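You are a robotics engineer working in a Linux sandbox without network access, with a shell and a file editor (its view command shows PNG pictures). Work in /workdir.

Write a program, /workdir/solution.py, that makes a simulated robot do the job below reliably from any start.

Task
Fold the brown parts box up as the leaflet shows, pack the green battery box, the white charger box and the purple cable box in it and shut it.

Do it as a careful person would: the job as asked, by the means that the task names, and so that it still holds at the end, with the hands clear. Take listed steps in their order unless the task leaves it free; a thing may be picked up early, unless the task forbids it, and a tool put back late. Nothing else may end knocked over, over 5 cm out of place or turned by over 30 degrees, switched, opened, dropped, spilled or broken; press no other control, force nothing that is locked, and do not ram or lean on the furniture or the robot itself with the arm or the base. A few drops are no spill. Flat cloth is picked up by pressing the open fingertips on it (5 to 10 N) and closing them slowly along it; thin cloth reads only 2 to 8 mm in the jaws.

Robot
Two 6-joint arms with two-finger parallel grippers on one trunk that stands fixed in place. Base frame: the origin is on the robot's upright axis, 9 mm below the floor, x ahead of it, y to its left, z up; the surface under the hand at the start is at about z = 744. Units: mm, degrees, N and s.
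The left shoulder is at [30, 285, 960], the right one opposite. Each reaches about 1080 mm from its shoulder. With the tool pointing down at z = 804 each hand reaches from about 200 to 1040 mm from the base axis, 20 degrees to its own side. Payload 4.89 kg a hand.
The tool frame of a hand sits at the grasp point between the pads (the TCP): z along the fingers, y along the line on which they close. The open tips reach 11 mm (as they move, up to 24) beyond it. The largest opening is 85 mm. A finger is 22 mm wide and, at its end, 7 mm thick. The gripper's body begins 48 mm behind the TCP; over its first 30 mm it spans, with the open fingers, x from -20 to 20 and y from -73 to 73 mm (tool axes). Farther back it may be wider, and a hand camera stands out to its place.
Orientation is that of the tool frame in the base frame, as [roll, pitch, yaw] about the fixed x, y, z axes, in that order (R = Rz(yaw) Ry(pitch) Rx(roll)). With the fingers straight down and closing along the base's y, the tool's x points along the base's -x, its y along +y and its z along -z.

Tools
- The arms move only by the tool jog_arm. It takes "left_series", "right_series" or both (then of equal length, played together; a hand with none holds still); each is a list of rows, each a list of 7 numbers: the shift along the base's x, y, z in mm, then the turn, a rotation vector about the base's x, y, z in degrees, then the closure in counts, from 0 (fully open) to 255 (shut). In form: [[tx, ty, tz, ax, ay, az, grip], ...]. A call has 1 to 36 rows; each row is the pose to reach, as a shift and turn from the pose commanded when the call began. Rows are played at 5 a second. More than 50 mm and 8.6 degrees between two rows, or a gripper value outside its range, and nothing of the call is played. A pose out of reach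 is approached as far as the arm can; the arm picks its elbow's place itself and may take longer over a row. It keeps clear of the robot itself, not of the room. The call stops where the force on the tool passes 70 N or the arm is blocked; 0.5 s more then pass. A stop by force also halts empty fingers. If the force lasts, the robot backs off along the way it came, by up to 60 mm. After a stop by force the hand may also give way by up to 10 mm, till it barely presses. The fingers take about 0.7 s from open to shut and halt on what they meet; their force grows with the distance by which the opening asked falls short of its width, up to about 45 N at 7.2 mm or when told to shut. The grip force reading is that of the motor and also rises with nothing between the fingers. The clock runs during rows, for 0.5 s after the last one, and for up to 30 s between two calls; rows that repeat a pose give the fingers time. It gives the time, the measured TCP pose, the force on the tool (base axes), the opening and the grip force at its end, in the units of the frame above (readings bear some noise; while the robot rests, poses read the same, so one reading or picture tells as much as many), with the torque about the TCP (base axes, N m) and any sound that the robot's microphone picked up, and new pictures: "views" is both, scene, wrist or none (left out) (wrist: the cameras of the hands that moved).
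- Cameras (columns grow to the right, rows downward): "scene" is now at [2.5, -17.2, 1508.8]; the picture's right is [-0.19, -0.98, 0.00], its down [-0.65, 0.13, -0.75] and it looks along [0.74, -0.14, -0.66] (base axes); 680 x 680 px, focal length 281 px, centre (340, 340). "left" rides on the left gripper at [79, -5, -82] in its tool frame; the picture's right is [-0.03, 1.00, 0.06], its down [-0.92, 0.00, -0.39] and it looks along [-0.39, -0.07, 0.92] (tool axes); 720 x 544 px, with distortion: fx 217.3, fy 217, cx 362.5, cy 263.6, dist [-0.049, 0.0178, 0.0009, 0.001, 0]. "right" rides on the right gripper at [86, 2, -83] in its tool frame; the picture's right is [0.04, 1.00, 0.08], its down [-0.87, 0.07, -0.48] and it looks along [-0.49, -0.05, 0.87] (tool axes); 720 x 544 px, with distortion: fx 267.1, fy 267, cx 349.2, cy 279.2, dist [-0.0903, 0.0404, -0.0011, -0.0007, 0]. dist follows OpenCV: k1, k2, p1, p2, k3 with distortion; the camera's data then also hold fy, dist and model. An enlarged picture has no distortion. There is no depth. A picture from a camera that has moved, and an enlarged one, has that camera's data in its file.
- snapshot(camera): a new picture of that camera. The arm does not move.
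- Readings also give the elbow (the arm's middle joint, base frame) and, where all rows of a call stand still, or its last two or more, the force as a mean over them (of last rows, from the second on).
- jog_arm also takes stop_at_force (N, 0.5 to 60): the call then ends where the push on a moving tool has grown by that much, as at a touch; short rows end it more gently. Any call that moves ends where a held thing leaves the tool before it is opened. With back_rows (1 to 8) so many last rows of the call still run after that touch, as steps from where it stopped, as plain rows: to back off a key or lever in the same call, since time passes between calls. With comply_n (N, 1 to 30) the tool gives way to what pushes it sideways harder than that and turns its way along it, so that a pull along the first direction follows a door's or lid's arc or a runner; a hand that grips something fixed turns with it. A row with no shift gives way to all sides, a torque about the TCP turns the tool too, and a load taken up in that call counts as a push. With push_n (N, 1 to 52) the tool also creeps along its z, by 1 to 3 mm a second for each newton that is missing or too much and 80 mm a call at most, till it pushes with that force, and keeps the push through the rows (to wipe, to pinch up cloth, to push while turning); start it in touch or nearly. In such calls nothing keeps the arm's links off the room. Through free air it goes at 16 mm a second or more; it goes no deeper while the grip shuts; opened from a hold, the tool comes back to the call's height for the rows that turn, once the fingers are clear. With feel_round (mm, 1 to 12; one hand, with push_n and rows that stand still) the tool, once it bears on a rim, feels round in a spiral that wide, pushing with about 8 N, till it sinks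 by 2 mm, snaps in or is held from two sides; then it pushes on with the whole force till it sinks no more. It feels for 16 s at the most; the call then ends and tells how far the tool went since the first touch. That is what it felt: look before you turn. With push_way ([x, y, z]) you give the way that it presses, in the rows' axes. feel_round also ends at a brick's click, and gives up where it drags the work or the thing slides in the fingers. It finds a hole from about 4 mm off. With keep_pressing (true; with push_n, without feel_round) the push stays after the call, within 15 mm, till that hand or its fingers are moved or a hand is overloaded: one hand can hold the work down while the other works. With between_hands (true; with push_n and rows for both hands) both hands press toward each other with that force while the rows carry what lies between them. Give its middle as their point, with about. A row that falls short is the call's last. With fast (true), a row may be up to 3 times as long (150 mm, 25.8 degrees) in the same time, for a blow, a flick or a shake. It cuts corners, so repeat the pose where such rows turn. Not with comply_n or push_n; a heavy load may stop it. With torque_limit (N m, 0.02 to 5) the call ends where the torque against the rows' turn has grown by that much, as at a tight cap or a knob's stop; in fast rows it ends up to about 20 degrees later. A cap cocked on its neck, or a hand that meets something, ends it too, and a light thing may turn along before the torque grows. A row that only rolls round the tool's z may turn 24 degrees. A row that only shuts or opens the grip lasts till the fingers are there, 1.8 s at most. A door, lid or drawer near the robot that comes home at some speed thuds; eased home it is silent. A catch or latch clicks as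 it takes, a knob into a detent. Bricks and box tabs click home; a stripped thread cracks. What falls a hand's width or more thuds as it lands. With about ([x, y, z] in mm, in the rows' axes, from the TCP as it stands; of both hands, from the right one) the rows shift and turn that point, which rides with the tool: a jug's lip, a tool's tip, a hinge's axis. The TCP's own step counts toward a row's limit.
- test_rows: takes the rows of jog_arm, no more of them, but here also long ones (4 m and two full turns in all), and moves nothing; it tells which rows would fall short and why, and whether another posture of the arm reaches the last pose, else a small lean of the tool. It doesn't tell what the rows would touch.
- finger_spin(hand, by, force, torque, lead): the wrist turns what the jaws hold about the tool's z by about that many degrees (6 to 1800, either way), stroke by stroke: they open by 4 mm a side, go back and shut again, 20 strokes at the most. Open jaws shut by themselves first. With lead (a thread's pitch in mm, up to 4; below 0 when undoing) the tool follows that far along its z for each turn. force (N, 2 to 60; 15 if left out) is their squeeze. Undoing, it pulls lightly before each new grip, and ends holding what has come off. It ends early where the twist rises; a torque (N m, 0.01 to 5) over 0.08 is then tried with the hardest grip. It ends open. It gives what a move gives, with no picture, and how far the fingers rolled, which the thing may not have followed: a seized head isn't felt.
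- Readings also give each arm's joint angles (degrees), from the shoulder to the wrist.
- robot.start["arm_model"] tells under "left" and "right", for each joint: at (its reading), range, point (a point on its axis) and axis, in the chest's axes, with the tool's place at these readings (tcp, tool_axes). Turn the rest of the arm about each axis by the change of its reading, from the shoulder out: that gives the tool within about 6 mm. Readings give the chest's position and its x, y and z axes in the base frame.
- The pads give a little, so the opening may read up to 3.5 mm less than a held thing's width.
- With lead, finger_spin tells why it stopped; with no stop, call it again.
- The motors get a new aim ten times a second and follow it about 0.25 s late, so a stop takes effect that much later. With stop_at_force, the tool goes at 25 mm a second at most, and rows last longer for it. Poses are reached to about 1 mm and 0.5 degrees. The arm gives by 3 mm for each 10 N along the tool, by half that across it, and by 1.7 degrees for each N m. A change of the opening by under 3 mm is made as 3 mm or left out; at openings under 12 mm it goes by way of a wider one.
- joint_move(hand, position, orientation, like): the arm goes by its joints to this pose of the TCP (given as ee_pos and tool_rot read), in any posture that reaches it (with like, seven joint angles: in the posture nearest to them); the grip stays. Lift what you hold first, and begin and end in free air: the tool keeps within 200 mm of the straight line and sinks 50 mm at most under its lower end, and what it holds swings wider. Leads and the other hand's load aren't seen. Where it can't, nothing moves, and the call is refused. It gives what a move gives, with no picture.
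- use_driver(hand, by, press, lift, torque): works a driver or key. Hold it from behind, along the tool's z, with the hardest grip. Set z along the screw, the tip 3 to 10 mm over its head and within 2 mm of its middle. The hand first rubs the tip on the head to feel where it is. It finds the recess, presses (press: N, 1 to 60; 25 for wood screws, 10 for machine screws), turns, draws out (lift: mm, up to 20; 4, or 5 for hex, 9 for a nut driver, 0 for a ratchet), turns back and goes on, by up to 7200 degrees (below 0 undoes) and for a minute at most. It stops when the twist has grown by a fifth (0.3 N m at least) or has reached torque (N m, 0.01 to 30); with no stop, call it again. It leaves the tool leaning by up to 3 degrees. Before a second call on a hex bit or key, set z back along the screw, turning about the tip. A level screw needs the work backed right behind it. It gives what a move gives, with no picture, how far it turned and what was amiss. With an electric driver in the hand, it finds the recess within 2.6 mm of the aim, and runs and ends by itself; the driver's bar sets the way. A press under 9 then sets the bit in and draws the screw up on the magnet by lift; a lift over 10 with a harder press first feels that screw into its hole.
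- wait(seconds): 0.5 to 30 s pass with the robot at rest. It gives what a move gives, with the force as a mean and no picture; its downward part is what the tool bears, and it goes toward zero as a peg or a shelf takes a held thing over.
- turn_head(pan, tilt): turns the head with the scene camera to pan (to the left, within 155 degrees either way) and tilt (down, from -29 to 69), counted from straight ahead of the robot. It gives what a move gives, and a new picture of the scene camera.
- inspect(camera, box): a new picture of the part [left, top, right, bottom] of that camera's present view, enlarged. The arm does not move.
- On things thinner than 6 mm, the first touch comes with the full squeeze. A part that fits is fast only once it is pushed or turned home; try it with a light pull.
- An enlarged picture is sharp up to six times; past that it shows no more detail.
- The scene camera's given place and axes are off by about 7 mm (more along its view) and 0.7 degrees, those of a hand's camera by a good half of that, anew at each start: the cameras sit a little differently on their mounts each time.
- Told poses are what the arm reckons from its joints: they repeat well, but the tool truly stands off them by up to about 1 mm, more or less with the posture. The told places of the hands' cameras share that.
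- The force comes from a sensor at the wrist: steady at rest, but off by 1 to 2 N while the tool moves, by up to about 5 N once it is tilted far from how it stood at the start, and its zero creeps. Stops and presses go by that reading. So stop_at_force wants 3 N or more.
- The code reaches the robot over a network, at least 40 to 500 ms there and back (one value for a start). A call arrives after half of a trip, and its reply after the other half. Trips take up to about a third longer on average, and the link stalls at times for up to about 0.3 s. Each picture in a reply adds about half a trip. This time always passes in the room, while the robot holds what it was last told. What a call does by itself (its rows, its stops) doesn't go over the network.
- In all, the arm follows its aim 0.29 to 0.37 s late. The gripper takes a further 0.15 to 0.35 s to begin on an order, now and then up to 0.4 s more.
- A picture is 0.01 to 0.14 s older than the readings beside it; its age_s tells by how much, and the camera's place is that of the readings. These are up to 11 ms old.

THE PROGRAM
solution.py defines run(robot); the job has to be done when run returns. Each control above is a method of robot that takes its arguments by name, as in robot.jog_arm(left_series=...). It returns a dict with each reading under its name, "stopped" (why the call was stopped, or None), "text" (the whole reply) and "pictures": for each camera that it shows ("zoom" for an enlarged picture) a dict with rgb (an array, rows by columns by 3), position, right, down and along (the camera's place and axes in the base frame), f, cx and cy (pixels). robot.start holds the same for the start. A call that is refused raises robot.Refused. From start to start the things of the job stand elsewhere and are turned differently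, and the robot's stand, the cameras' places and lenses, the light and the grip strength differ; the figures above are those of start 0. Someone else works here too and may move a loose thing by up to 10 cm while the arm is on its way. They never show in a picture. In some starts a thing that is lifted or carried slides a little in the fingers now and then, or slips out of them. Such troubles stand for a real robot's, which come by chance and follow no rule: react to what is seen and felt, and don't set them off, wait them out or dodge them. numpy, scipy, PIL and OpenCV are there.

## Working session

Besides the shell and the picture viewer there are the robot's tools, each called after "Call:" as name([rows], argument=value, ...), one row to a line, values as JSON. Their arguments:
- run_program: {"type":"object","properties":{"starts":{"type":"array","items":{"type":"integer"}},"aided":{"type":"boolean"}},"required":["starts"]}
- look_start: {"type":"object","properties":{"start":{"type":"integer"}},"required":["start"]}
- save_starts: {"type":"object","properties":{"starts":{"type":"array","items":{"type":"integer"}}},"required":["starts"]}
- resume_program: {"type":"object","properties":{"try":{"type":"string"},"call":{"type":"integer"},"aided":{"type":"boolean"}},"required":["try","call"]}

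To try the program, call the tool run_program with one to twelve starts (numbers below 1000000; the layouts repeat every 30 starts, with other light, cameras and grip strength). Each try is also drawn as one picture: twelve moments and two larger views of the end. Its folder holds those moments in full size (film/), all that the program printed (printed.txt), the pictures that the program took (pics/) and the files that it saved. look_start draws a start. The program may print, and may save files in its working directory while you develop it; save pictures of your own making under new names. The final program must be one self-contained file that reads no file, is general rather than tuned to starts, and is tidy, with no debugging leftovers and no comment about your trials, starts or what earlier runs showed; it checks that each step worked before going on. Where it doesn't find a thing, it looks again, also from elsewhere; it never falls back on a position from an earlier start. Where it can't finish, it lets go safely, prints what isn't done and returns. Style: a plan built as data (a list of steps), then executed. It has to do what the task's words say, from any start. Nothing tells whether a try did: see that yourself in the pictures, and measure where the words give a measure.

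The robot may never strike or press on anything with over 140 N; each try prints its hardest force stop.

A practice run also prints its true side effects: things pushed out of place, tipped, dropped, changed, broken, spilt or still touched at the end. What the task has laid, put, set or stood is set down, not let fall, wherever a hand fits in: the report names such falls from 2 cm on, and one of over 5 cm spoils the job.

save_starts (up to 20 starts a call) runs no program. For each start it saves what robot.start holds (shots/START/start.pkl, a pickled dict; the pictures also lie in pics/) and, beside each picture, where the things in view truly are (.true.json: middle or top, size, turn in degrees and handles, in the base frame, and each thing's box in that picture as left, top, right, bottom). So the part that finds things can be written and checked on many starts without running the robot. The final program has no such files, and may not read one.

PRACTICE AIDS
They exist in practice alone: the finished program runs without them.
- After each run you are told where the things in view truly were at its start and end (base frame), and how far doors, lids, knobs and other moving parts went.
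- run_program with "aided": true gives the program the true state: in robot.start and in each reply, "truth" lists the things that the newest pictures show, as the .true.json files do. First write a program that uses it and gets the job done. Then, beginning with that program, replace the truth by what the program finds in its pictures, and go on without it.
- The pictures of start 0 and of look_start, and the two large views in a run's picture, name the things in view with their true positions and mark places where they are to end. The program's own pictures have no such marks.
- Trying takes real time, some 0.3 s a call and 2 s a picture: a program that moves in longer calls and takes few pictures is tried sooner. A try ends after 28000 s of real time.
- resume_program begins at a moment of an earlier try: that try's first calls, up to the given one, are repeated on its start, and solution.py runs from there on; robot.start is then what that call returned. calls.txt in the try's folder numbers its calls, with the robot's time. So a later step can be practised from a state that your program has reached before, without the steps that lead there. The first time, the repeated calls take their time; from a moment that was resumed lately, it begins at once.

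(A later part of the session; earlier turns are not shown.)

```bash
cd /workdir; cat dev/src/40_worker.py dev/src/50_plan.py dev/src/34_room.py
```

```text
# ---------------------------------------------------------------- looking and moving about

USUAL_BENCH_HEIGHT = 740.0
FRONT, BACK = "front", "back"
LIDWARD, FRONTWARD = (0, 1, 0), (0, -1, 0)


class Worker:
    """Knows the scene and gets about in it. The front hand works at the front wall, the back hand at the lid."""

    def __init__(self, robot):
        self.rig = Rig(robot)
        self.eyes = Eyes(robot, self.rig)
        self.carton = self.room = self.spot = self.held = self.taken_at = None
        self.items = {}

    def hand(self, role):
        return HANDS[(role == FRONT) != (self.carton.handed > 0)]

    def margin(self, hand, poses):
        """The least room that an arm has in these poses: to its limits, the walls and the tall things."""
        arm = self.rig.arms[hand]
        return min(min(arm.slack(pose), self.room.clearance(arm.balls(pose))) for pose in poses)

    def travel(self, hand, goal):
        """Takes a hand to the goal over the carton, and over the tall things if they are in the way."""
        routes = [self.rig.route(hand, goal, self.room.top + height)
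                  for height in (max(self.carton.height() + 30, 55), LEVELS[-1] + 20)]
        self.rig.move(hand, max(routes, key=lambda route: min(5, round(self.margin(hand, route) / 5) * 5)))
        self.rig.settle(hand)

    def rise(self, hand, by):
        aim = self.rig.aim[hand]
        self.rig.move(hand, [self.rig.arms[hand].drawn_in(shifted(aim, Z * up)) for up in (12, 24, by)], 30)
        self.rig.settle(hand)

    def grip(self, hand, opening):
        self.rig.move(hand, [self.rig.aim[hand]._replace(opening=opening)] * 2)

    def park(self, *roles):
        """Takes hands aside, from where their cameras look at the carton."""
        for role in roles:
            side = -1 if role == FRONT else 1
            pose = tip_pose(self.spot.point(100, side * 270, 200), self.spot.leaning(0, side * 15))
            if norm(pose.at - self.rig.aim[self.hand(role)].at) > 20:
                self.travel(self.hand(role), pose)

    def overlook(self, middle, facing):
        """Views from both hands high over a point, with the cameras on the robot's side (180) or the far one (0)."""
        ahead = atan2(middle[1], middle[0])
        routes = {}
        for hand, side in zip(HANDS, (90, -90)):
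            arm, tip = self.rig.arms[hand], middle + 190 * heading(ahead + side) - 25 * heading(ahead + facing)
            poses = [arm.drawn_in(tip_pose(tip + Z * 300, tool_axes(-Z, heading(ahead + facing + off))))
                     for off in (0, 20, -20, 40, -40)]
            routes[hand] = self.rig.route(hand, max(poses, key=lambda p: min(arm.slack(p), 0)), middle[2] + 290)
        self.rig.play(routes)
        return [self.eyes.whole(hand) for hand in HANDS]

    def survey(self):
        """Finds the blank, learns from it how the cameras sit, feels the bench's height and maps the room."""
        eyes = self.eyes
        for pan in (0, -35, 35, None):
            blank, score = spot_blank(eyes.first.values(), USUAL_BENCH_HEIGHT)
            if score > 0.42:
                break
            if pan is None:
                raise Trouble("the flat blank is not in sight")
            eyes.turn_head(pan)
        middle = blank.point(0, 70, 0)
        views = [*self.overlook(middle, 180), *self.overlook(middle, 0), eyes.zoom(middle, 340)]
        blank = spot_blank(views, USUAL_BENCH_HEIGHT)[0]
        self.map_room(views, blank, False)
        if min(agreement([view], self.carton) for view in views) < 0.5:
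            raise Trouble("the views of the blank disagree")
        self.map_room(views, self.carton.changed(shift=Z * self.feel_bench()), True)
        before = self.carton
        self.look()
        if before.apart(self.carton) > 15:
            raise Trouble("the blank has been moved")

    def map_room(self, views, blank, felt):
        self.carton, self.eyes.mounts = calibrate(views, blank, felt)
        older = list(self.eyes.first.values())
        for view in older:
            view.mounted(self.eyes.mounts[view.camera])
        self.room = Room(views + older, self.eyes.first["scene"], self.carton)
        self.carton.handed = 1 if heading(self.carton.bearing) @ self.room.leftward < 0 else -1
        self.items = {}
        for name in USUAL_SIZES:
            if not self.see_item(name, views):
                self.see_item(name, views + older)

    def feel_bench(self):
        """Touches the blank, and tells how much higher it lies than the pictures made it."""
        options = [(hand, tip_pose(self.carton.point(x, y, 18), tool_axes(-Z, -self.room.inward)))
                   for x, y in ((0, 0), (0, 100), (-50, -50), (50, -50), (0, 200)) for hand in HANDS]
        hand, pose = max(options, key=lambda option: min(
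            40, self.margin(option[0], option[1:]), self.room.inside(option[1].at),
            *(item_gap(item, option[1].at) - 50 for item in self.items.values())))
        other = HANDS[hand == "left"]
        aside = self.rig.aim[other]._replace(axes=pose.axes)
        away = self.room.leftward * (1 if other == "left" else -1)
        aside = self.rig.arms[other].drawn_in(shifted(aside, away * max(0, 280 - (aside.at - pose.at) @ away)))
        self.rig.play({h: self.rig.route(h, p, self.room.top + 290) for h, p in ((hand, pose), (other, aside))})
        if not self.rig.move(hand, [shifted(pose, -Z * 34)], 2, stop_at_force=4):
            raise Trouble("the hand did not meet the blank")
        higher = tip_of(self.rig.pose(hand))[2] - CARD - 0.5 - self.room.top
        self.rise(hand, 70)
        if abs(higher) > 12:
            raise Trouble("the hand met something else than the blank")
        return higher

    def see_item(self, name, views, near=None):
        others = [item for other, item in self.items.items() if other != name and name.startswith("white")]
        item = find_item(name, views, self.room, others, near)
        if item:
            self.items[name] = item
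        return item

    def look(self, *loose):
        """Brings the carton's place and angles up to date; the loose panels may stand anyhow."""
        views = [self.eyes.zoom(self.carton.point(0, 70, 30), 330), *map(self.eyes.whole, HANDS)]
        carton = track([self.room.balanced(view) for view in views], self.carton, loose)
        if agreement(views, carton) < 0.5:
            raise Trouble("the carton does not look as it should")
        self.carton = carton


# ---------------------------------------------------------------- the plan

Step = namedtuple("Step", "title skill options hold expect", defaults=({}, None, {}))

ON_FAR_SIDE = Hold(FRONT, -122, -20, (0, -30), 32)
FOR_SIDES = Hold(FRONT, 0, -35, (10, -30), 22)
FOR_FRONT = Hold(BACK, 0, 20, (10, 35, LIDWARD), 24)
ON_FRONT_WALL = Hold(BACK, -10, -102, (10, 38, LIDWARD), 26)
BY_FRONT_WALL = Hold(BACK, 0, 5, (10, 38, LIDWARD), 26)
FOR_BACK = Hold(FRONT, 0, 10, (10, -30, FRONTWARD), 22)
ON_LID = Hold(FRONT, 0, 195, (10, -30), 24)
SQUARE = (82, 100)
TRIES = 3

# Card springs back, so each crease is bent well past the angle that it is to keep.
PLAN = [
    Step("find the blank and the bench", Folder.survey),
    Step("choose a place to work", Folder.choose_spot),
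    Step("clear the way there", Folder.make_room),
    Step("slide the blank to the bench's edge", Folder.drag),
    Step("clear the room round it", Folder.make_room),
    Step("break the far side's crease", Folder.break_far_side, dict(to=43), ON_FAR_SIDE, {"far side": (5, 45)}),
    Step("fold the near side up", Folder.sweep,
         dict(name="near side", x=153.3, y=45, lean=(36, 15), first=-6, to=156), FOR_SIDES, {"near side": (64, 105)}),
    Step("fold the far side up", Folder.sweep,
         dict(name="far side", x=-153.3, y=50, lean=(0, 28), first=11, to=156), FOR_SIDES, {"far side": (64, 105)}),
    Step("turn the near front ear in", Folder.fold_ear, dict(role=FRONT, name="near front ear", lean=(0, -15), to=140),
         FOR_FRONT, {"near side": (58, 105), "near front ear": (66, 112)}),
    Step("turn the far front ear in", Folder.fold_ear, dict(role=FRONT, name="far front ear", lean=(10, -15), to=140),
         FOR_FRONT, {"far side": (58, 105), "far front ear": (66, 112)}),
    Step("break the inner wall's creases", Folder.lift,
         dict(role=FRONT, name="wall top", away=(45, 0, 0),
              keys=[(25, 90, -174, 38, -30), (80, 70, -174, 45, -30), (122, 70, -174, 45, -30)]),
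         ON_FRONT_WALL, {"wall top": (38, 90)}),
    Step("fold the front wall up", Folder.lift,
         dict(role=FRONT, name="front wall", away=(42, 0, 0),
              keys=[(25, 94, -120, 38, -30), (80, 78, -120, 45, -30), (94, 78, -120, 45, -30)]),
         BY_FRONT_WALL, {"front wall": (36, 80)}),
    Step("roll the inner wall over the ears", Folder.roll_front_wall,
         expect={"front wall": (76, 100), "near side": SQUARE, "far side": SQUARE}),
    Step("press its tabs home", Folder.seat_tabs, expect={"front wall": SQUARE}),
    Step("turn the near back ear in", Folder.fold_ear, dict(role=BACK, name="near back ear", lean=(-5, 15), to=170),
         FOR_BACK, {"near back ear": (83, 115)}),
    Step("turn the far back ear in", Folder.fold_ear, dict(role=BACK, name="far back ear", lean=(8, 20), to=170),
         FOR_BACK, {"far back ear": (83, 115)}),
    Step("fold the back wall up", Folder.lift_back_wall,
         dict(keys=[(25, 90, 112, 70, 0), (80, 88, 110, 74, 40), (92, 88, 110, 74, 40)]),
         FOR_BACK, {"back wall": (18, 60), "front wall": SQUARE}),
    Step("fold the far wing", Folder.fold_far_wing,
         dict(hold=ON_LID, keys=[(0, -131, 247, 0, 50), (90, -131, 240, 0, 45), (160, -131, 230, 0, 35),
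                                 (172, -131, 230, 0, 35)]), expect={"far wing": (80, 115)}),
    Step("fold the flap", Folder.lift,
         dict(role=BACK, name="flap", away=(0, 15, 0),
              keys=[(0, 78, 312, 42, 15), (30, 76, 312, 40, 18), (65, 66, 314, 20, 28), (100, 45, 315, 10, 25)]),
         ON_LID, {"flap": (38, 80)}),
    Step("fold the near wing", Folder.lift,
         dict(role=BACK, name="near wing", away=(15, 0, 0),
              keys=[(0, 133, 225, 38, 25), (90, 131, 225, 36, 25), (160, 131, 215, 25, 25), (172, 131, 215, 25, 25)]),
         ON_LID, {"near wing": (80, 115)}),
    Step("stand the carton on the bench", Folder.rock_back),
    Step("pack the green battery box", Folder.pack, dict(name="green battery box", x=-18, y=39)),
    Step("pack the white charger box", Folder.pack, dict(name="white charger box", x=56, y=-20)),
    Step("pack the purple cable box", Folder.pack, dict(name="purple cable box", x=-35, y=-27)),
    Step("shut the lid with its wings and flap inside", Folder.shut,
         expect={"lid": (86, 102), "front wall": SQUARE}),
]


def carry_out(folder, step):
    """Does one step, and sees whether the panels then stand as they should."""
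    folder.hold(step.hold)
    step.skill(folder, **step.options)
    if step.expect:
        folder.park(*(role for role in (FRONT, BACK) if not folder.held or role != folder.held.role))
        folder.look(*step.expect)
    for name, (least, most) in step.expect.items():
        if not least <= folder.carton.angles[name] <= most:
            raise Trouble(f"the {name} stands at {folder.carton.angles[name]:.0f} degrees")


def recover(folder, step):
    """Lets go and looks at how things lie now."""
    folder.let_go()
    if folder.spot:
        folder.park(FRONT, BACK)
        folder.look(*step.expect)


def run(robot):
    def worked(action, step):
        try:
            action(folder, step)
        except (Trouble, robot.Refused) as trouble:
            print(f"{step.title}: {trouble}")
            return False
        return True

    folder = Folder(robot)
    for index, step in enumerate(PLAN):
        for _ in range(TRIES):
            if worked(carry_out, step):
                break
            worked(recover, step)
        else:
            print("Not done:", "; ".join(later.title for later in PLAN[index:]))
            return
    print("The carton is folded, packed and shut.")


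# ---------------------------------------------------------------- the room

LEVELS = np.arange(30.0, 271, 30)
WALL_GAP = 15.0
# From this far in front of the bench on, a door frame may stand out from a side wall by this much.
FRAME_AHEAD, FRAME_OUT = 288.0, 132.0


def unlike(tones, tone=(0, 0)):
    return np.hypot(tones[..., WARM] - tone[WARM], tones[..., GREEN] - tone[GREEN])


class Room:
    """The bench, what stands on it and the walls round it, from views of the flat blank's surroundings."""

    def __init__(self, views, head_view, blank):
        self.top = blank.origin[2]
        points = map_points(self.top)
        card = covered(map(blank.outline, PANELS))
        self.bare, self.card = ~card & (distance_from(card) < 200), vec(0.6, 0, 0)
        maps = [self.balanced(view).tones_at(points) for view in views]
        self.card = np.median(np.concatenate([tones[clear & card] for tones, clear in maps]), axis=0)
        self.bare = sum(clear & self.is_bench(tones) for tones, clear in maps) > 0.7 * sum(clear for _, clear in maps)
        parts = ndimage.label(opened(self.bare, 3) | (distance_from(card) < 16))[0]
        self.bare &= parts == parts[card][0]
        self.find_edges(points, card)
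        self.bare |= card & (self.inside(points) > 0)
        self.find_heights(points, views, [clear & self.is_level(tones, card) for tones, clear in maps])
        self.walls = [(side, end + side * WALL_GAP) for side, end in zip((-1, 1), self.ends)
                      if self.corner_shows(head_view, end)]

    def balanced(self, view):
        """The view with its tones counted from the bench's, which undoes its colour cast."""
        tones, clear = view.tones_at(map_points(self.top)[::2, ::2])
        tones = tones[clear & self.bare[::2, ::2]]
        if len(tones) < 20:
            view.clear[:] = 0
        else:
            off = unlike(tones, np.median(tones[tones[:, WARM] <= np.percentile(tones[:, WARM], 25)], axis=0))
            view.tones -= np.median(tones[off <= off.min() + 0.15], axis=0)
        view.card_warmth = self.card[WARM]
        return view

    def is_bench(self, tones):
        return unlike(tones) < 0.16 * self.card[WARM]

    def is_card(self, tones):
        return (tones[..., WARM] > 0.72 * self.card[WARM]) & (np.abs(tones[..., GREEN] - self.card[GREEN]) < 0.2)

    def is_level(self, tones, card):
        """Cells of a map that show nothing but the plain bench or the blank."""
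        rough = cv2.morphologyEx(tones[..., LIGHT], cv2.MORPH_GRADIENT, np.ones((3, 3))) > 0.16
        plain = np.where(card, self.is_card(tones), self.is_bench(tones) & ~rough)
        plain |= np.maximum(distance_from(card), distance_from(~card)) < 12
        return opened(cv2.medianBlur(np.uint8(plain), 3), 9)

    def find_edges(self, points, card):
        columns = np.flatnonzero(self.bare.any(0))
        rows = self.bare.argmax(0)[columns]
        rim = points[rows, columns][distance_from(card)[rows, columns] > 20]
        if len(rim) < 80:
            raise Trouble("the bench's front edge is not in sight")
        depths = rim @ np.column_stack([heading(a) for a in np.arange(-55, 55, 0.5)])
        votes = (np.abs(depths[:, None] - depths) < 5).sum(1)
        point, angle = np.unravel_index(votes.argmax(), votes.shape)
        rim = rim[np.abs(depths[:, angle] - depths[point, angle]) < 6]
        self.inward = unit(vec(1, -np.polyfit(rim[:, 1], rim[:, 0], 1)[0], 0))
        self.leftward = cross(Z, self.inward)
        self.edge = rim.mean(0) - self.inward * CELL
        depth, along = self.local(points[self.bare])
        self.depth, self.ends = np.percentile(depth, 99.9), np.percentile(along, (0.2, 99.8)) + (-6, 6)

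    def find_heights(self, points, views, level_maps):
        """Whatever hides the bench is taken to stand as high as no view sees through it."""
        blocked = opened(~np.any(level_maps, axis=0) & (self.inside(points) > 10), 7)
        self.heights = np.zeros(MAP_SHAPE)
        for level in LEVELS:
            self.heights[blocked] = level
            for view, flat in zip(views, level_maps):
                spread = (view.at[2] - self.top) / max(view.at[2] - self.top - level, 10)
                row, column = (view.at[:2] - MAP_CORNER) / CELL * (1 - spread)
                blocked &= cv2.warpAffine(np.uint8(flat), np.array([[spread, 0, column], [0, spread, row]]),
                                          MAP_SHAPE[::-1], flags=cv2.WARP_INVERSE_MAP) == 0
            blocked = opened(blocked, 3)
        self.from_tall = distance_from(self.heights > 60) - 10

    def corner_shows(self, view, end):
        """Whether the dark upright line of a room's corner rises behind an end of the bench."""
        tones, clear = view.tones_at(np.array([[self.point(self.depth + WALL_GAP, end + beyond) + Z * up
                                                for beyond in range(-200, 201, 5)] for up in range(100, 800, 20)]))
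        light = np.ma.array(tones[..., LIGHT], mask=~clear)
        dips = np.ma.minimum(light[:, :-20], light[:, 20:]) - light[:, 10:-10]
        return dips.count(0)[30] < 3 or np.ma.median(dips, axis=0)[dips.count(0) >= 3].max() > 0.06

    def local(self, points):
        """How far points lie behind the bench's front edge, and how far to the left along it."""
        return (points - self.edge) @ self.inward, (points - self.edge) @ self.leftward

    def point(self, depth, along):
        return self.edge + self.inward * depth + self.leftward * along

    def inside(self, points):
        depth, along = self.local(points)
        return np.min([depth, self.depth - depth, along - self.ends[0], self.ends[1] - along], axis=0)

    def free(self, points):
        """Level distance from the tall things on the bench."""
        cells = np.clip(np.round((points[..., :2] - MAP_CORNER) / CELL), 0, vec(*MAP_SHAPE) - 1).astype(int)
        return self.from_tall[cells[..., 0], cells[..., 1]]

    def clearance(self, balls):
        """How near the balls come to the tall things and to the walls."""
        points = balls[:, :3]
        depth, along = self.local(points)
        gaps = [np.maximum(self.free(points), points[:, 2] - self.top - LEVELS[-1]), self.depth + WALL_GAP - depth]
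        for off in (side * (wall - along) for side, wall in self.walls):
            gaps += [off, np.hypot(np.maximum(depth + FRAME_AHEAD, 0), np.maximum(off - FRAME_OUT, 0))]
        return (np.min(gaps, axis=0) - balls[:, 3]).min()
```

```bash
cd /workdir; cat dev/src/42_packing.py dev/src/36_goods.py
```

```text
# ---------------------------------------------------------------- handling the goods

HOVER = 62.0
Grasp = namedtuple("Grasp", "hand spin tilt")


def width_in(grasp, item):
    return item.size[0 if grasp.spin % 180 else 1]


def grasp_pose(grasp, item, spare):
    """The pose in which the jaws, so much wider than a box, stand round it."""
    ahead = heading(item.bearing + grasp.spin)
    axes = tool_axes(-Z + ahead * tan(grasp.tilt), ahead)
    tip = item.at + Z * (3.5 + PAD_HALF_WIDTH * abs(sin(grasp.tilt))) + ahead * 14 * sin(grasp.tilt)
    return tip_pose(tip, axes, width_in(grasp, item))._replace(opening=min(width_in(grasp, item) + spare, FULL_OPENING))


class Packer(Worker):
    """Picks up, slides and sets down the small boxes."""

    def obstacles(self, name):
        """Points on the carton and on all boxes but this one."""
        corners = [item_corners(item) for other, item in self.items.items() if other != name]
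        rims = [np.linspace(c[4:], np.roll(c[4:], 1, axis=0), 16).reshape(-1, 3) for c in corners]
        return np.vstack([self.carton.marks()[0], *rims, *(rim - Z * 9 for rim in rims)])

    def room_for(self, name, hand, pose):
        """The least room that a hand has in a pose and above it, also to the carton, the boxes and the other arm."""
        other = HANDS[hand == "left"]
        poses = [pose, self.rig.arms[hand].drawn_in(shifted(pose, Z * HOVER))]
        margin = min(self.margin(hand, poses), 5 * (8 - norm((poses[1].at - pose.at)[:2])))
        if margin < 0:
            return margin
        points = self.obstacles(name)
        points = points[points[:, 2] > self.room.top + 3]
        things = np.vstack([np.pad(points, ((0, 0), (0, 1)), constant_values=-2),
                            self.rig.arms[other].balls(self.rig.aim[other]) + (0, 0, 0, 15)])
        balls = np.vstack([self.rig.arms[hand].balls(p) for p in poses])[:, None]
        return min(margin, (np.linalg.norm(balls[..., :3] - things[:, :3], axis=2) - balls[..., 3] - things[:, 3]).min())

    def grasps(self, name, item, tilts=(0, 12, -12, 24, -24, 36, -36)):
        """The grasps that fit a box, the roomy and upright ones first."""
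        spins = range(0, 360, 90 if item.size[0] < 62 else 180)
        rated = [(self.room_for(name, hand, grasp_pose(grasp, item, 18)), grasp) for hand in HANDS
                 for grasp in (Grasp(hand, spin, tilt) for spin in spins for tilt in tilts)]

        def cost(room, grasp):
            turned = acos(heading(item.bearing + grasp.spin) @ self.rig.aim[grasp.hand].axes[:, 0])
            return abs(grasp.tilt) - 2 * min(room, 12) + norm(self.rig.aim[grasp.hand].at - item.at) / 40 + turned / 15

        return [grasp for room, grasp in sorted(rated, key=lambda pair: cost(*pair)) if room > 0]

    def search(self, *names):
        """Looks for boxes all over the bench, then again from above its middle and its halves."""
        self.park(FRONT, BACK)
        for along in (None, 0, -170, 170):
            views = [self.eyes.whole(hand) for hand in HANDS] if along is None else self.overlook(
                self.room.point(170, self.room.ends.mean() + along), 180)
            views += [self.eyes.zoom(self.room.point(280, self.room.ends.mean() + side), 380) for side in (-300, 300)]
            views = [self.room.balanced(view) for view in views]
            names = [name for name in USUAL_SIZES if not self.see_item(name, views) and name in names]
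            self.park(FRONT, BACK)
            if not names:
                return
        raise Trouble(f"the {names[0]} is not in sight")

    def approach(self, name, choose):
        """Brings a hand over a box and looks, till the box lies as expected; gives what choose made of it."""
        for _ in range(6):
            if name not in self.items:
                self.search(name)
            item = self.items[name]
            grasp, goal = choose(item)
            if grasp is None:
                return None, None
            pose = shifted(grasp_pose(grasp, item, FULL_OPENING), Z * HOVER)
            self.travel(grasp.hand, self.rig.arms[grasp.hand].drawn_in(pose))
            seen = self.see_item(name, [self.room.balanced(self.eyes.whole(grasp.hand))], item.at)
            if not seen:
                self.search(name)
                continue
            period = 90 if item.size[0] < 62 else 180
            turned = wrap(seen.bearing - item.bearing, period)
            if norm(seen.at - item.at) < 10 and abs(turned) < 8:
                spin = int(round((item.bearing + turned + grasp.spin - seen.bearing) / 90)) * 90
                return grasp._replace(spin=spin), seen._replace(at=goal.at, bearing=goal.bearing + grasp.spin - spin)
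        raise Trouble(f"the {name} could not be made out from near by")

    def pick(self, name, grasp):
        """Lowers the jaws round a box and shuts them no farther than it needs."""
        hand, item = grasp.hand, self.items[name]
        pose, width = grasp_pose(grasp, item, 18), width_in(grasp, item)
        self.rig.move(hand, [shifted(pose, Z * 32)], 12)
        self.rig.move(hand, [pose], 5, stop_at_force=6)
        if self.rig.pose(hand).at[2] > pose.at[2] + 4:
            self.rise(hand, HOVER)
            raise Trouble(f"the fingers met something on their way down to the {name}")
        for asked in width - np.arange(2.5, 12, 3.1):
            self.grip(hand, asked)
            if self.rig.opening(hand) > asked + 2.3:
                self.rig.carrying, self.taken_at = hand, self.rig.aim[hand]
                return
        self.grip(hand, pose.opening)
        self.rise(hand, HOVER)
        raise Trouble(f"the jaws did not meet the {name}")

    def low_route(self, name, hand, goal, through):
        """A way for a carried box through these points, no higher than it has to be."""
        arm, start = self.rig.arms[hand], self.rig.aim[hand]
        corners = np.array([tip_of(start), *through, tip_of(goal)]) * (1, 1, 0)
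        gone = np.append(0, np.cumsum(np.linalg.norm(np.diff(corners, axis=0), axis=1)))
        poses = [start, *arm.glide(start, goal, int(max(gone[-1] / 22, arm.spin(start, goal) / 6)) + 1)]
        spots = np.column_stack([np.interp(np.linspace(0, gone[-1], len(poses)), gone, part) for part in corners.T])
        route = [shifted(pose, spot - tip_of(pose) * (1, 1, 0)) for pose, spot in zip(poses, spots)]
        points, radius = self.obstacles(name), norm(self.items[name].size[:2]) / 2 + 16
        tops = points[:, 2] - self.room.top
        for _ in range(4):
            apart = np.array([np.linalg.norm((points - tip_of(pose))[:, :2], axis=1) for pose in route])
            lifts = np.maximum(tops * (apart < radius), (tops - 25) * (apart < 115)).max(1)
            lifts = ndimage.maximum_filter1d(lifts, 3) + 18
            route = [arm.drawn_in(shifted(pose, Z * (low.at[2] + lift - pose.at[2])))
                     for pose, low, lift in zip(route, poses, lifts)]
        return route, lifts.sum()

    def set_down(self, name, grasp, goal):
        hand, c = grasp.hand, self.carton
        pose = grasp_pose(grasp, goal, 0)._replace(opening=self.rig.aim[hand].opening)
        first, last = c.local(self.items[name].at)[1], c.local(goal.at)[1]
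        ways = [[], [c.point(-195, last, 0)], [c.point(-195, first, 0), c.point(-195, last, 0)]]
        route, _ = min((self.low_route(name, hand, pose, way) for way in ways),
                       key=lambda found: found[1] - 1000 * min(0, self.margin(hand, found[0])))
        self.rig.move(hand, [shifted(self.rig.aim[hand], Z * 8), *route], 28)
        self.look()
        if c.apart(self.carton) > 15:
            raise Trouble("the carton has been moved")
        self.rig.move(hand, [shifted(pose, Z * 15)], 20)
        self.put(hand, 20)
        self.items[name] = goal

    def put_back(self):
        self.travel(self.rig.carrying, shifted(self.taken_at, Z * 15))
        self.put(self.rig.carrying, 20)

    def put(self, hand, depth):
        """Lowers what a hand carries till it stands, and lets go of it."""
        self.rig.move(hand, [shifted(self.rig.aim[hand], -Z * depth)], 3, stop_at_force=3.5)
        self.rig.carrying = None
        self.grip(hand, min(self.rig.opening(hand) + 9, FULL_OPENING))
        self.rise(hand, 80)

    def transfer(self, name, goals, tilts):
        """Carries a box to the first of the goals that a grasp serves; gives the hand, or None if there is none."""
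        def choose(item):
            for grasp in self.grasps(name, item, tilts):
                for at, bearing in goals:
                    goal = item._replace(at=at, bearing=bearing - grasp.spin)
                    pose = grasp_pose(grasp, goal, 9)
                    if self.margin(grasp.hand, [pose, shifted(pose, Z * 80)]) > 0:
                        return grasp, goal
            return None, None

        grasp, goal = self.approach(name, choose)
        if grasp is None:
            return None
        self.pick(name, grasp)
        try:
            self.set_down(name, grasp, goal)
        except Slipped:
            self.rig.carrying = None
            self.rise(grasp.hand, HOVER)
            del self.items[name]
            raise
        return grasp.hand

    def slide(self, name):
        """Draws a box with a fingertip to where it can be grasped."""
        item, points = self.items[name], self.obstacles(name)
        points[:, 2] = self.room.top + 5

        def leeway(shift):
            there = item._replace(at=item.at + shift)
            corners = item_corners(there)
            return min(item_gap(there, points).min(), self.room.inside(corners).min(), self.room.free(corners).min(), 12)

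        for shift in (heading(angle) * far for far in (50, 90, 130, 180, 240) for angle in range(0, 360, 20)):
            if (min(leeway(shift * share) for share in np.linspace(0.1, 1, 10)) < leeway(0) - 1
                    or not all(self.grasps(name, item._replace(at=item.at + shift * s), (0,)) for s in (0.7, 1))):
                continue
            leans = [heading(angle) * tan(lean) for lean in (15, 30, 45) for angle in range(90, 271, 30)]
            for hand, axes in ((hand, tool_axes(-Z - lean, lean)) for lean in leans for hand in HANDS):
                pose = tip_pose(item.at + Z * item.size[2] - axes[:, 0] * PAD_HALF_WIDTH, axes)
                if min(self.room_for(name, hand, p) for p in (pose, shifted(pose, shift))) > 4:
                    self.travel(hand, shifted(pose, Z * 12))
                    if self.rig.move(hand, [shifted(pose, -Z * 8)], 2, stop_at_force=3):
                        pressed = shifted(self.rig.aim[hand], -Z * 2.5)
                        self.rig.move(hand, [pressed, shifted(pressed, shift)], 8)
                    self.rise(hand, HOVER)
                    return self.search(name)
        raise Trouble(f"no hand gets at the {name}")

    def set_aside(self, name, keep_clear):
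        """Puts a box down on a free spot near the carton but outside these cells, or else slides it."""
        room, item = self.room, self.items[name]
        free = distance_from(keep_clear | covered(
            item_corners(other, 25)[:4] for other in self.items.values() if other is not item))
        spots = map_points(room.top)[::6, ::6][free[::6, ::6] > item.size[0] / 2 + 15]
        spots = spots[(room.inside(spots) > 70) & (room.free(spots) > 90)]
        spots = sorted(spots, key=lambda at: norm(at - item.at) + 1.5 * norm(at - self.carton.origin))[:60]
        bearing = atan2(-room.inward[1], -room.inward[0])
        if not self.transfer(name, [(at, bearing) for at in spots], (0, 12, -12, 24, -24, 36, -36)):
            self.slide(name)

    def is_packed(self, name):
        corners = self.carton.local(item_corners(self.items[name]))
        return np.abs(corners[:, 0]).max() < 92 and -66 < corners[:, 1].min() and corners[:, 1].max() < 76

    def pack(self, name, x, y):
        """Lays a box on the carton's floor, by way of a better place if it lies awkwardly."""
        for _ in range(3):
            self.park(FRONT, BACK)
            self.look("back wall")
            c = self.carton
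            bearing = c.bearing - 90 * c.handed
            hand = self.transfer(name, [(c.point(x, y, CARD), bearing + more) for more in (0, 180)], (0, 12, -12))
            if hand:
                self.grip(hand, FULL_OPENING)
                if not self.see_item(name, [self.room.balanced(self.eyes.whole(hand))], self.items[name].at):
                    self.search(name)
                if self.is_packed(name):
                    return
            else:
                self.set_aside(name, distance_from(covered(map(c.outline, PANELS))) < 45)
        raise Trouble(f"the {name} does not lie in the carton")


# ---------------------------------------------------------------- the goods

USUAL_SIZES = {"green battery box": (105, 50, 17), "purple cable box": (88, 38, 18), "white charger box": (52, 46, 24)}
Item = namedtuple("Item", "at bearing size")


def item_corners(item, margin=0.0):
    """Four corners of the foot, in turn, then four of the top."""
    signs = np.array([(x, y, z) for z in (0, 2) for x, y in ((1, 1), (1, -1), (-1, -1), (-1, 1))])
    return item.at + (signs * (item.size / 2 + (margin, margin, 0))) @ turn(Z, item.bearing).T


def item_gap(item, points):
    """Distances of points from a box."""
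    beyond = np.abs((points - item.at) @ turn(Z, item.bearing) - Z * item.size[2] / 2) - item.size / 2
    return np.linalg.norm(np.maximum(beyond, 0), axis=-1) + np.minimum(beyond.max(-1), 0)


def has_colour(name, tones, room, shade):
    warmth = tones[..., WARM] / room.card[WARM]
    if name.startswith("green"):
        return (tones[..., GREEN] > 0.2) & (warmth < 0.5)
    if name.startswith("purple"):
        return (tones[..., GREEN] < -0.12) & (np.abs(warmth) < 0.5)
    return (np.abs(warmth - 0.39) < 0.23) & (np.abs(tones[..., GREEN]) < 0.12) & (tones[..., LIGHT] > -shade)


def solid(patch, per_mm):
    """A patch of colour without its print and without specks and thin lines."""
    gaps = ndimage.label(~patch)[0]
    patch = patch | (np.bincount(gaps.ravel())[gaps] < (40 * per_mm) ** 2)
    return closed(opened(patch, max(3, 2 * int(1.5 * per_mm) + 1)), 2 * int(4 * per_mm) + 1)


def spot_item(name, views, room, others, near, shade):
    """Likely places of a box, as patches of its colour and about its size; the best comes first."""
    size = vec(*USUAL_SIZES[name])
    points = map_points(room.top + size[2] - 3)
    maps = [view.tones_at(points) for view in views]
    seen = sum(clear for _, clear in maps)
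    votes = sum(clear * cv2.medianBlur(np.uint8(has_colour(name, tones, room, shade)), 5) for tones, clear in maps)
    share = np.float32(votes / np.maximum(seen, 1)) * ~covered(item_corners(other, 3)[:4] for other in others)
    score = (cv2.GaussianBlur(share, (0, 0), size[0] / 16) - cv2.blur(share, (31, 31)))
    score *= (room.inside(points) > 8) * (room.from_tall > 15)
    if near is not None:
        score *= np.linalg.norm(points - near, axis=-1) < 170
    places = []
    while len(places) < 10 and score.max() > 0.12:
        best = points[np.unravel_index(score.argmax(), MAP_SHAPE)]
        places.append(Item(vec(*best[:2], room.top), 0.0, size))
        score[np.linalg.norm(points - best, axis=-1) < 70] = 0
    return places


def measure_item(name, view, room, others, guess, shade):
    """The box whose outline fits the patch of colour at the guessed place, or None."""
    middle = view.pixels(guess.at + Z * guess.size[2])
    per_mm = view.focal[0] / max((guess.at - view.at) @ view.axes[:, 2], 50)
    patch = np.uint8(has_colour(name, view.tones, room, shade))
    for other in others:
        cv2.fillConvexPoly(patch, cv2.convexHull(np.int32(view.pixels(item_corners(other)).clip(-9e3, 9e3))), 0)
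    parts, count = ndimage.label(solid(patch > 0, per_mm) & (view.clear > 0.5))
    near = np.hypot(*(np.indices(parts.shape) - middle[::-1, None, None])) < 22 * per_mm
    tally = np.bincount(parts[near], minlength=count + 2)[1:]
    if tally.max() < 150 * per_mm ** 2:
        return None
    hull = cv2.convexHull(np.argwhere(parts == tally.argmax() + 1)[:, ::-1].astype(np.int32))[:, 0].astype(float)
    outward = hull - hull.mean(0)
    if not view.sample(hull + 3 * outward / np.hypot(*outward.T).clip(1)[:, None])[1].all():
        return None
    ways = np.array([heading(a)[:2] for a in range(0, 360, 6)]).T
    box = lambda v: Item(vec(v[0], v[1], guess.at[2]), v[2], vec(v[3], v[4], guess.size[2]))
    misses = lambda v: ((view.pixels(item_corners(box(v))) @ ways).max(0) - (hull @ ways).max(0) - 0.5) / per_mm
    fit = min((optimize.least_squares(misses, [*guess.at[:2], angle, *guess.size[:2]], loss="soft_l1", max_nfev=30)
               for angle in range(0, 180, 30)), key=lambda f: f.cost)
    x, y, angle, *sides = fit.x
    item = box((x, y, angle + 90 * (sides[1] > sides[0]), max(sides), min(sides)))
    fits = np.abs(item.size / USUAL_SIZES[name] - 1).max() < 0.22 and np.std(fit.fun) < 1 + 1 / per_mm
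    return item if fits else None


def find_item(name, views, room, others, near=None):
    """A box, measured in the sharpest view that shows all of it, or None."""
    for shade in (0.35, 0.95) if name.startswith("white") else (0,):
        for guess in spot_item(name, views, room, others, near, shade):
            for view in sorted(views, key=lambda v: norm(v.at - guess.at) ** 2 / v.focal[0] / (v.at[2] - room.top)):
                item = measure_item(name, view, room, others, guess, shade)
                if item:
                    return item
    return None
```

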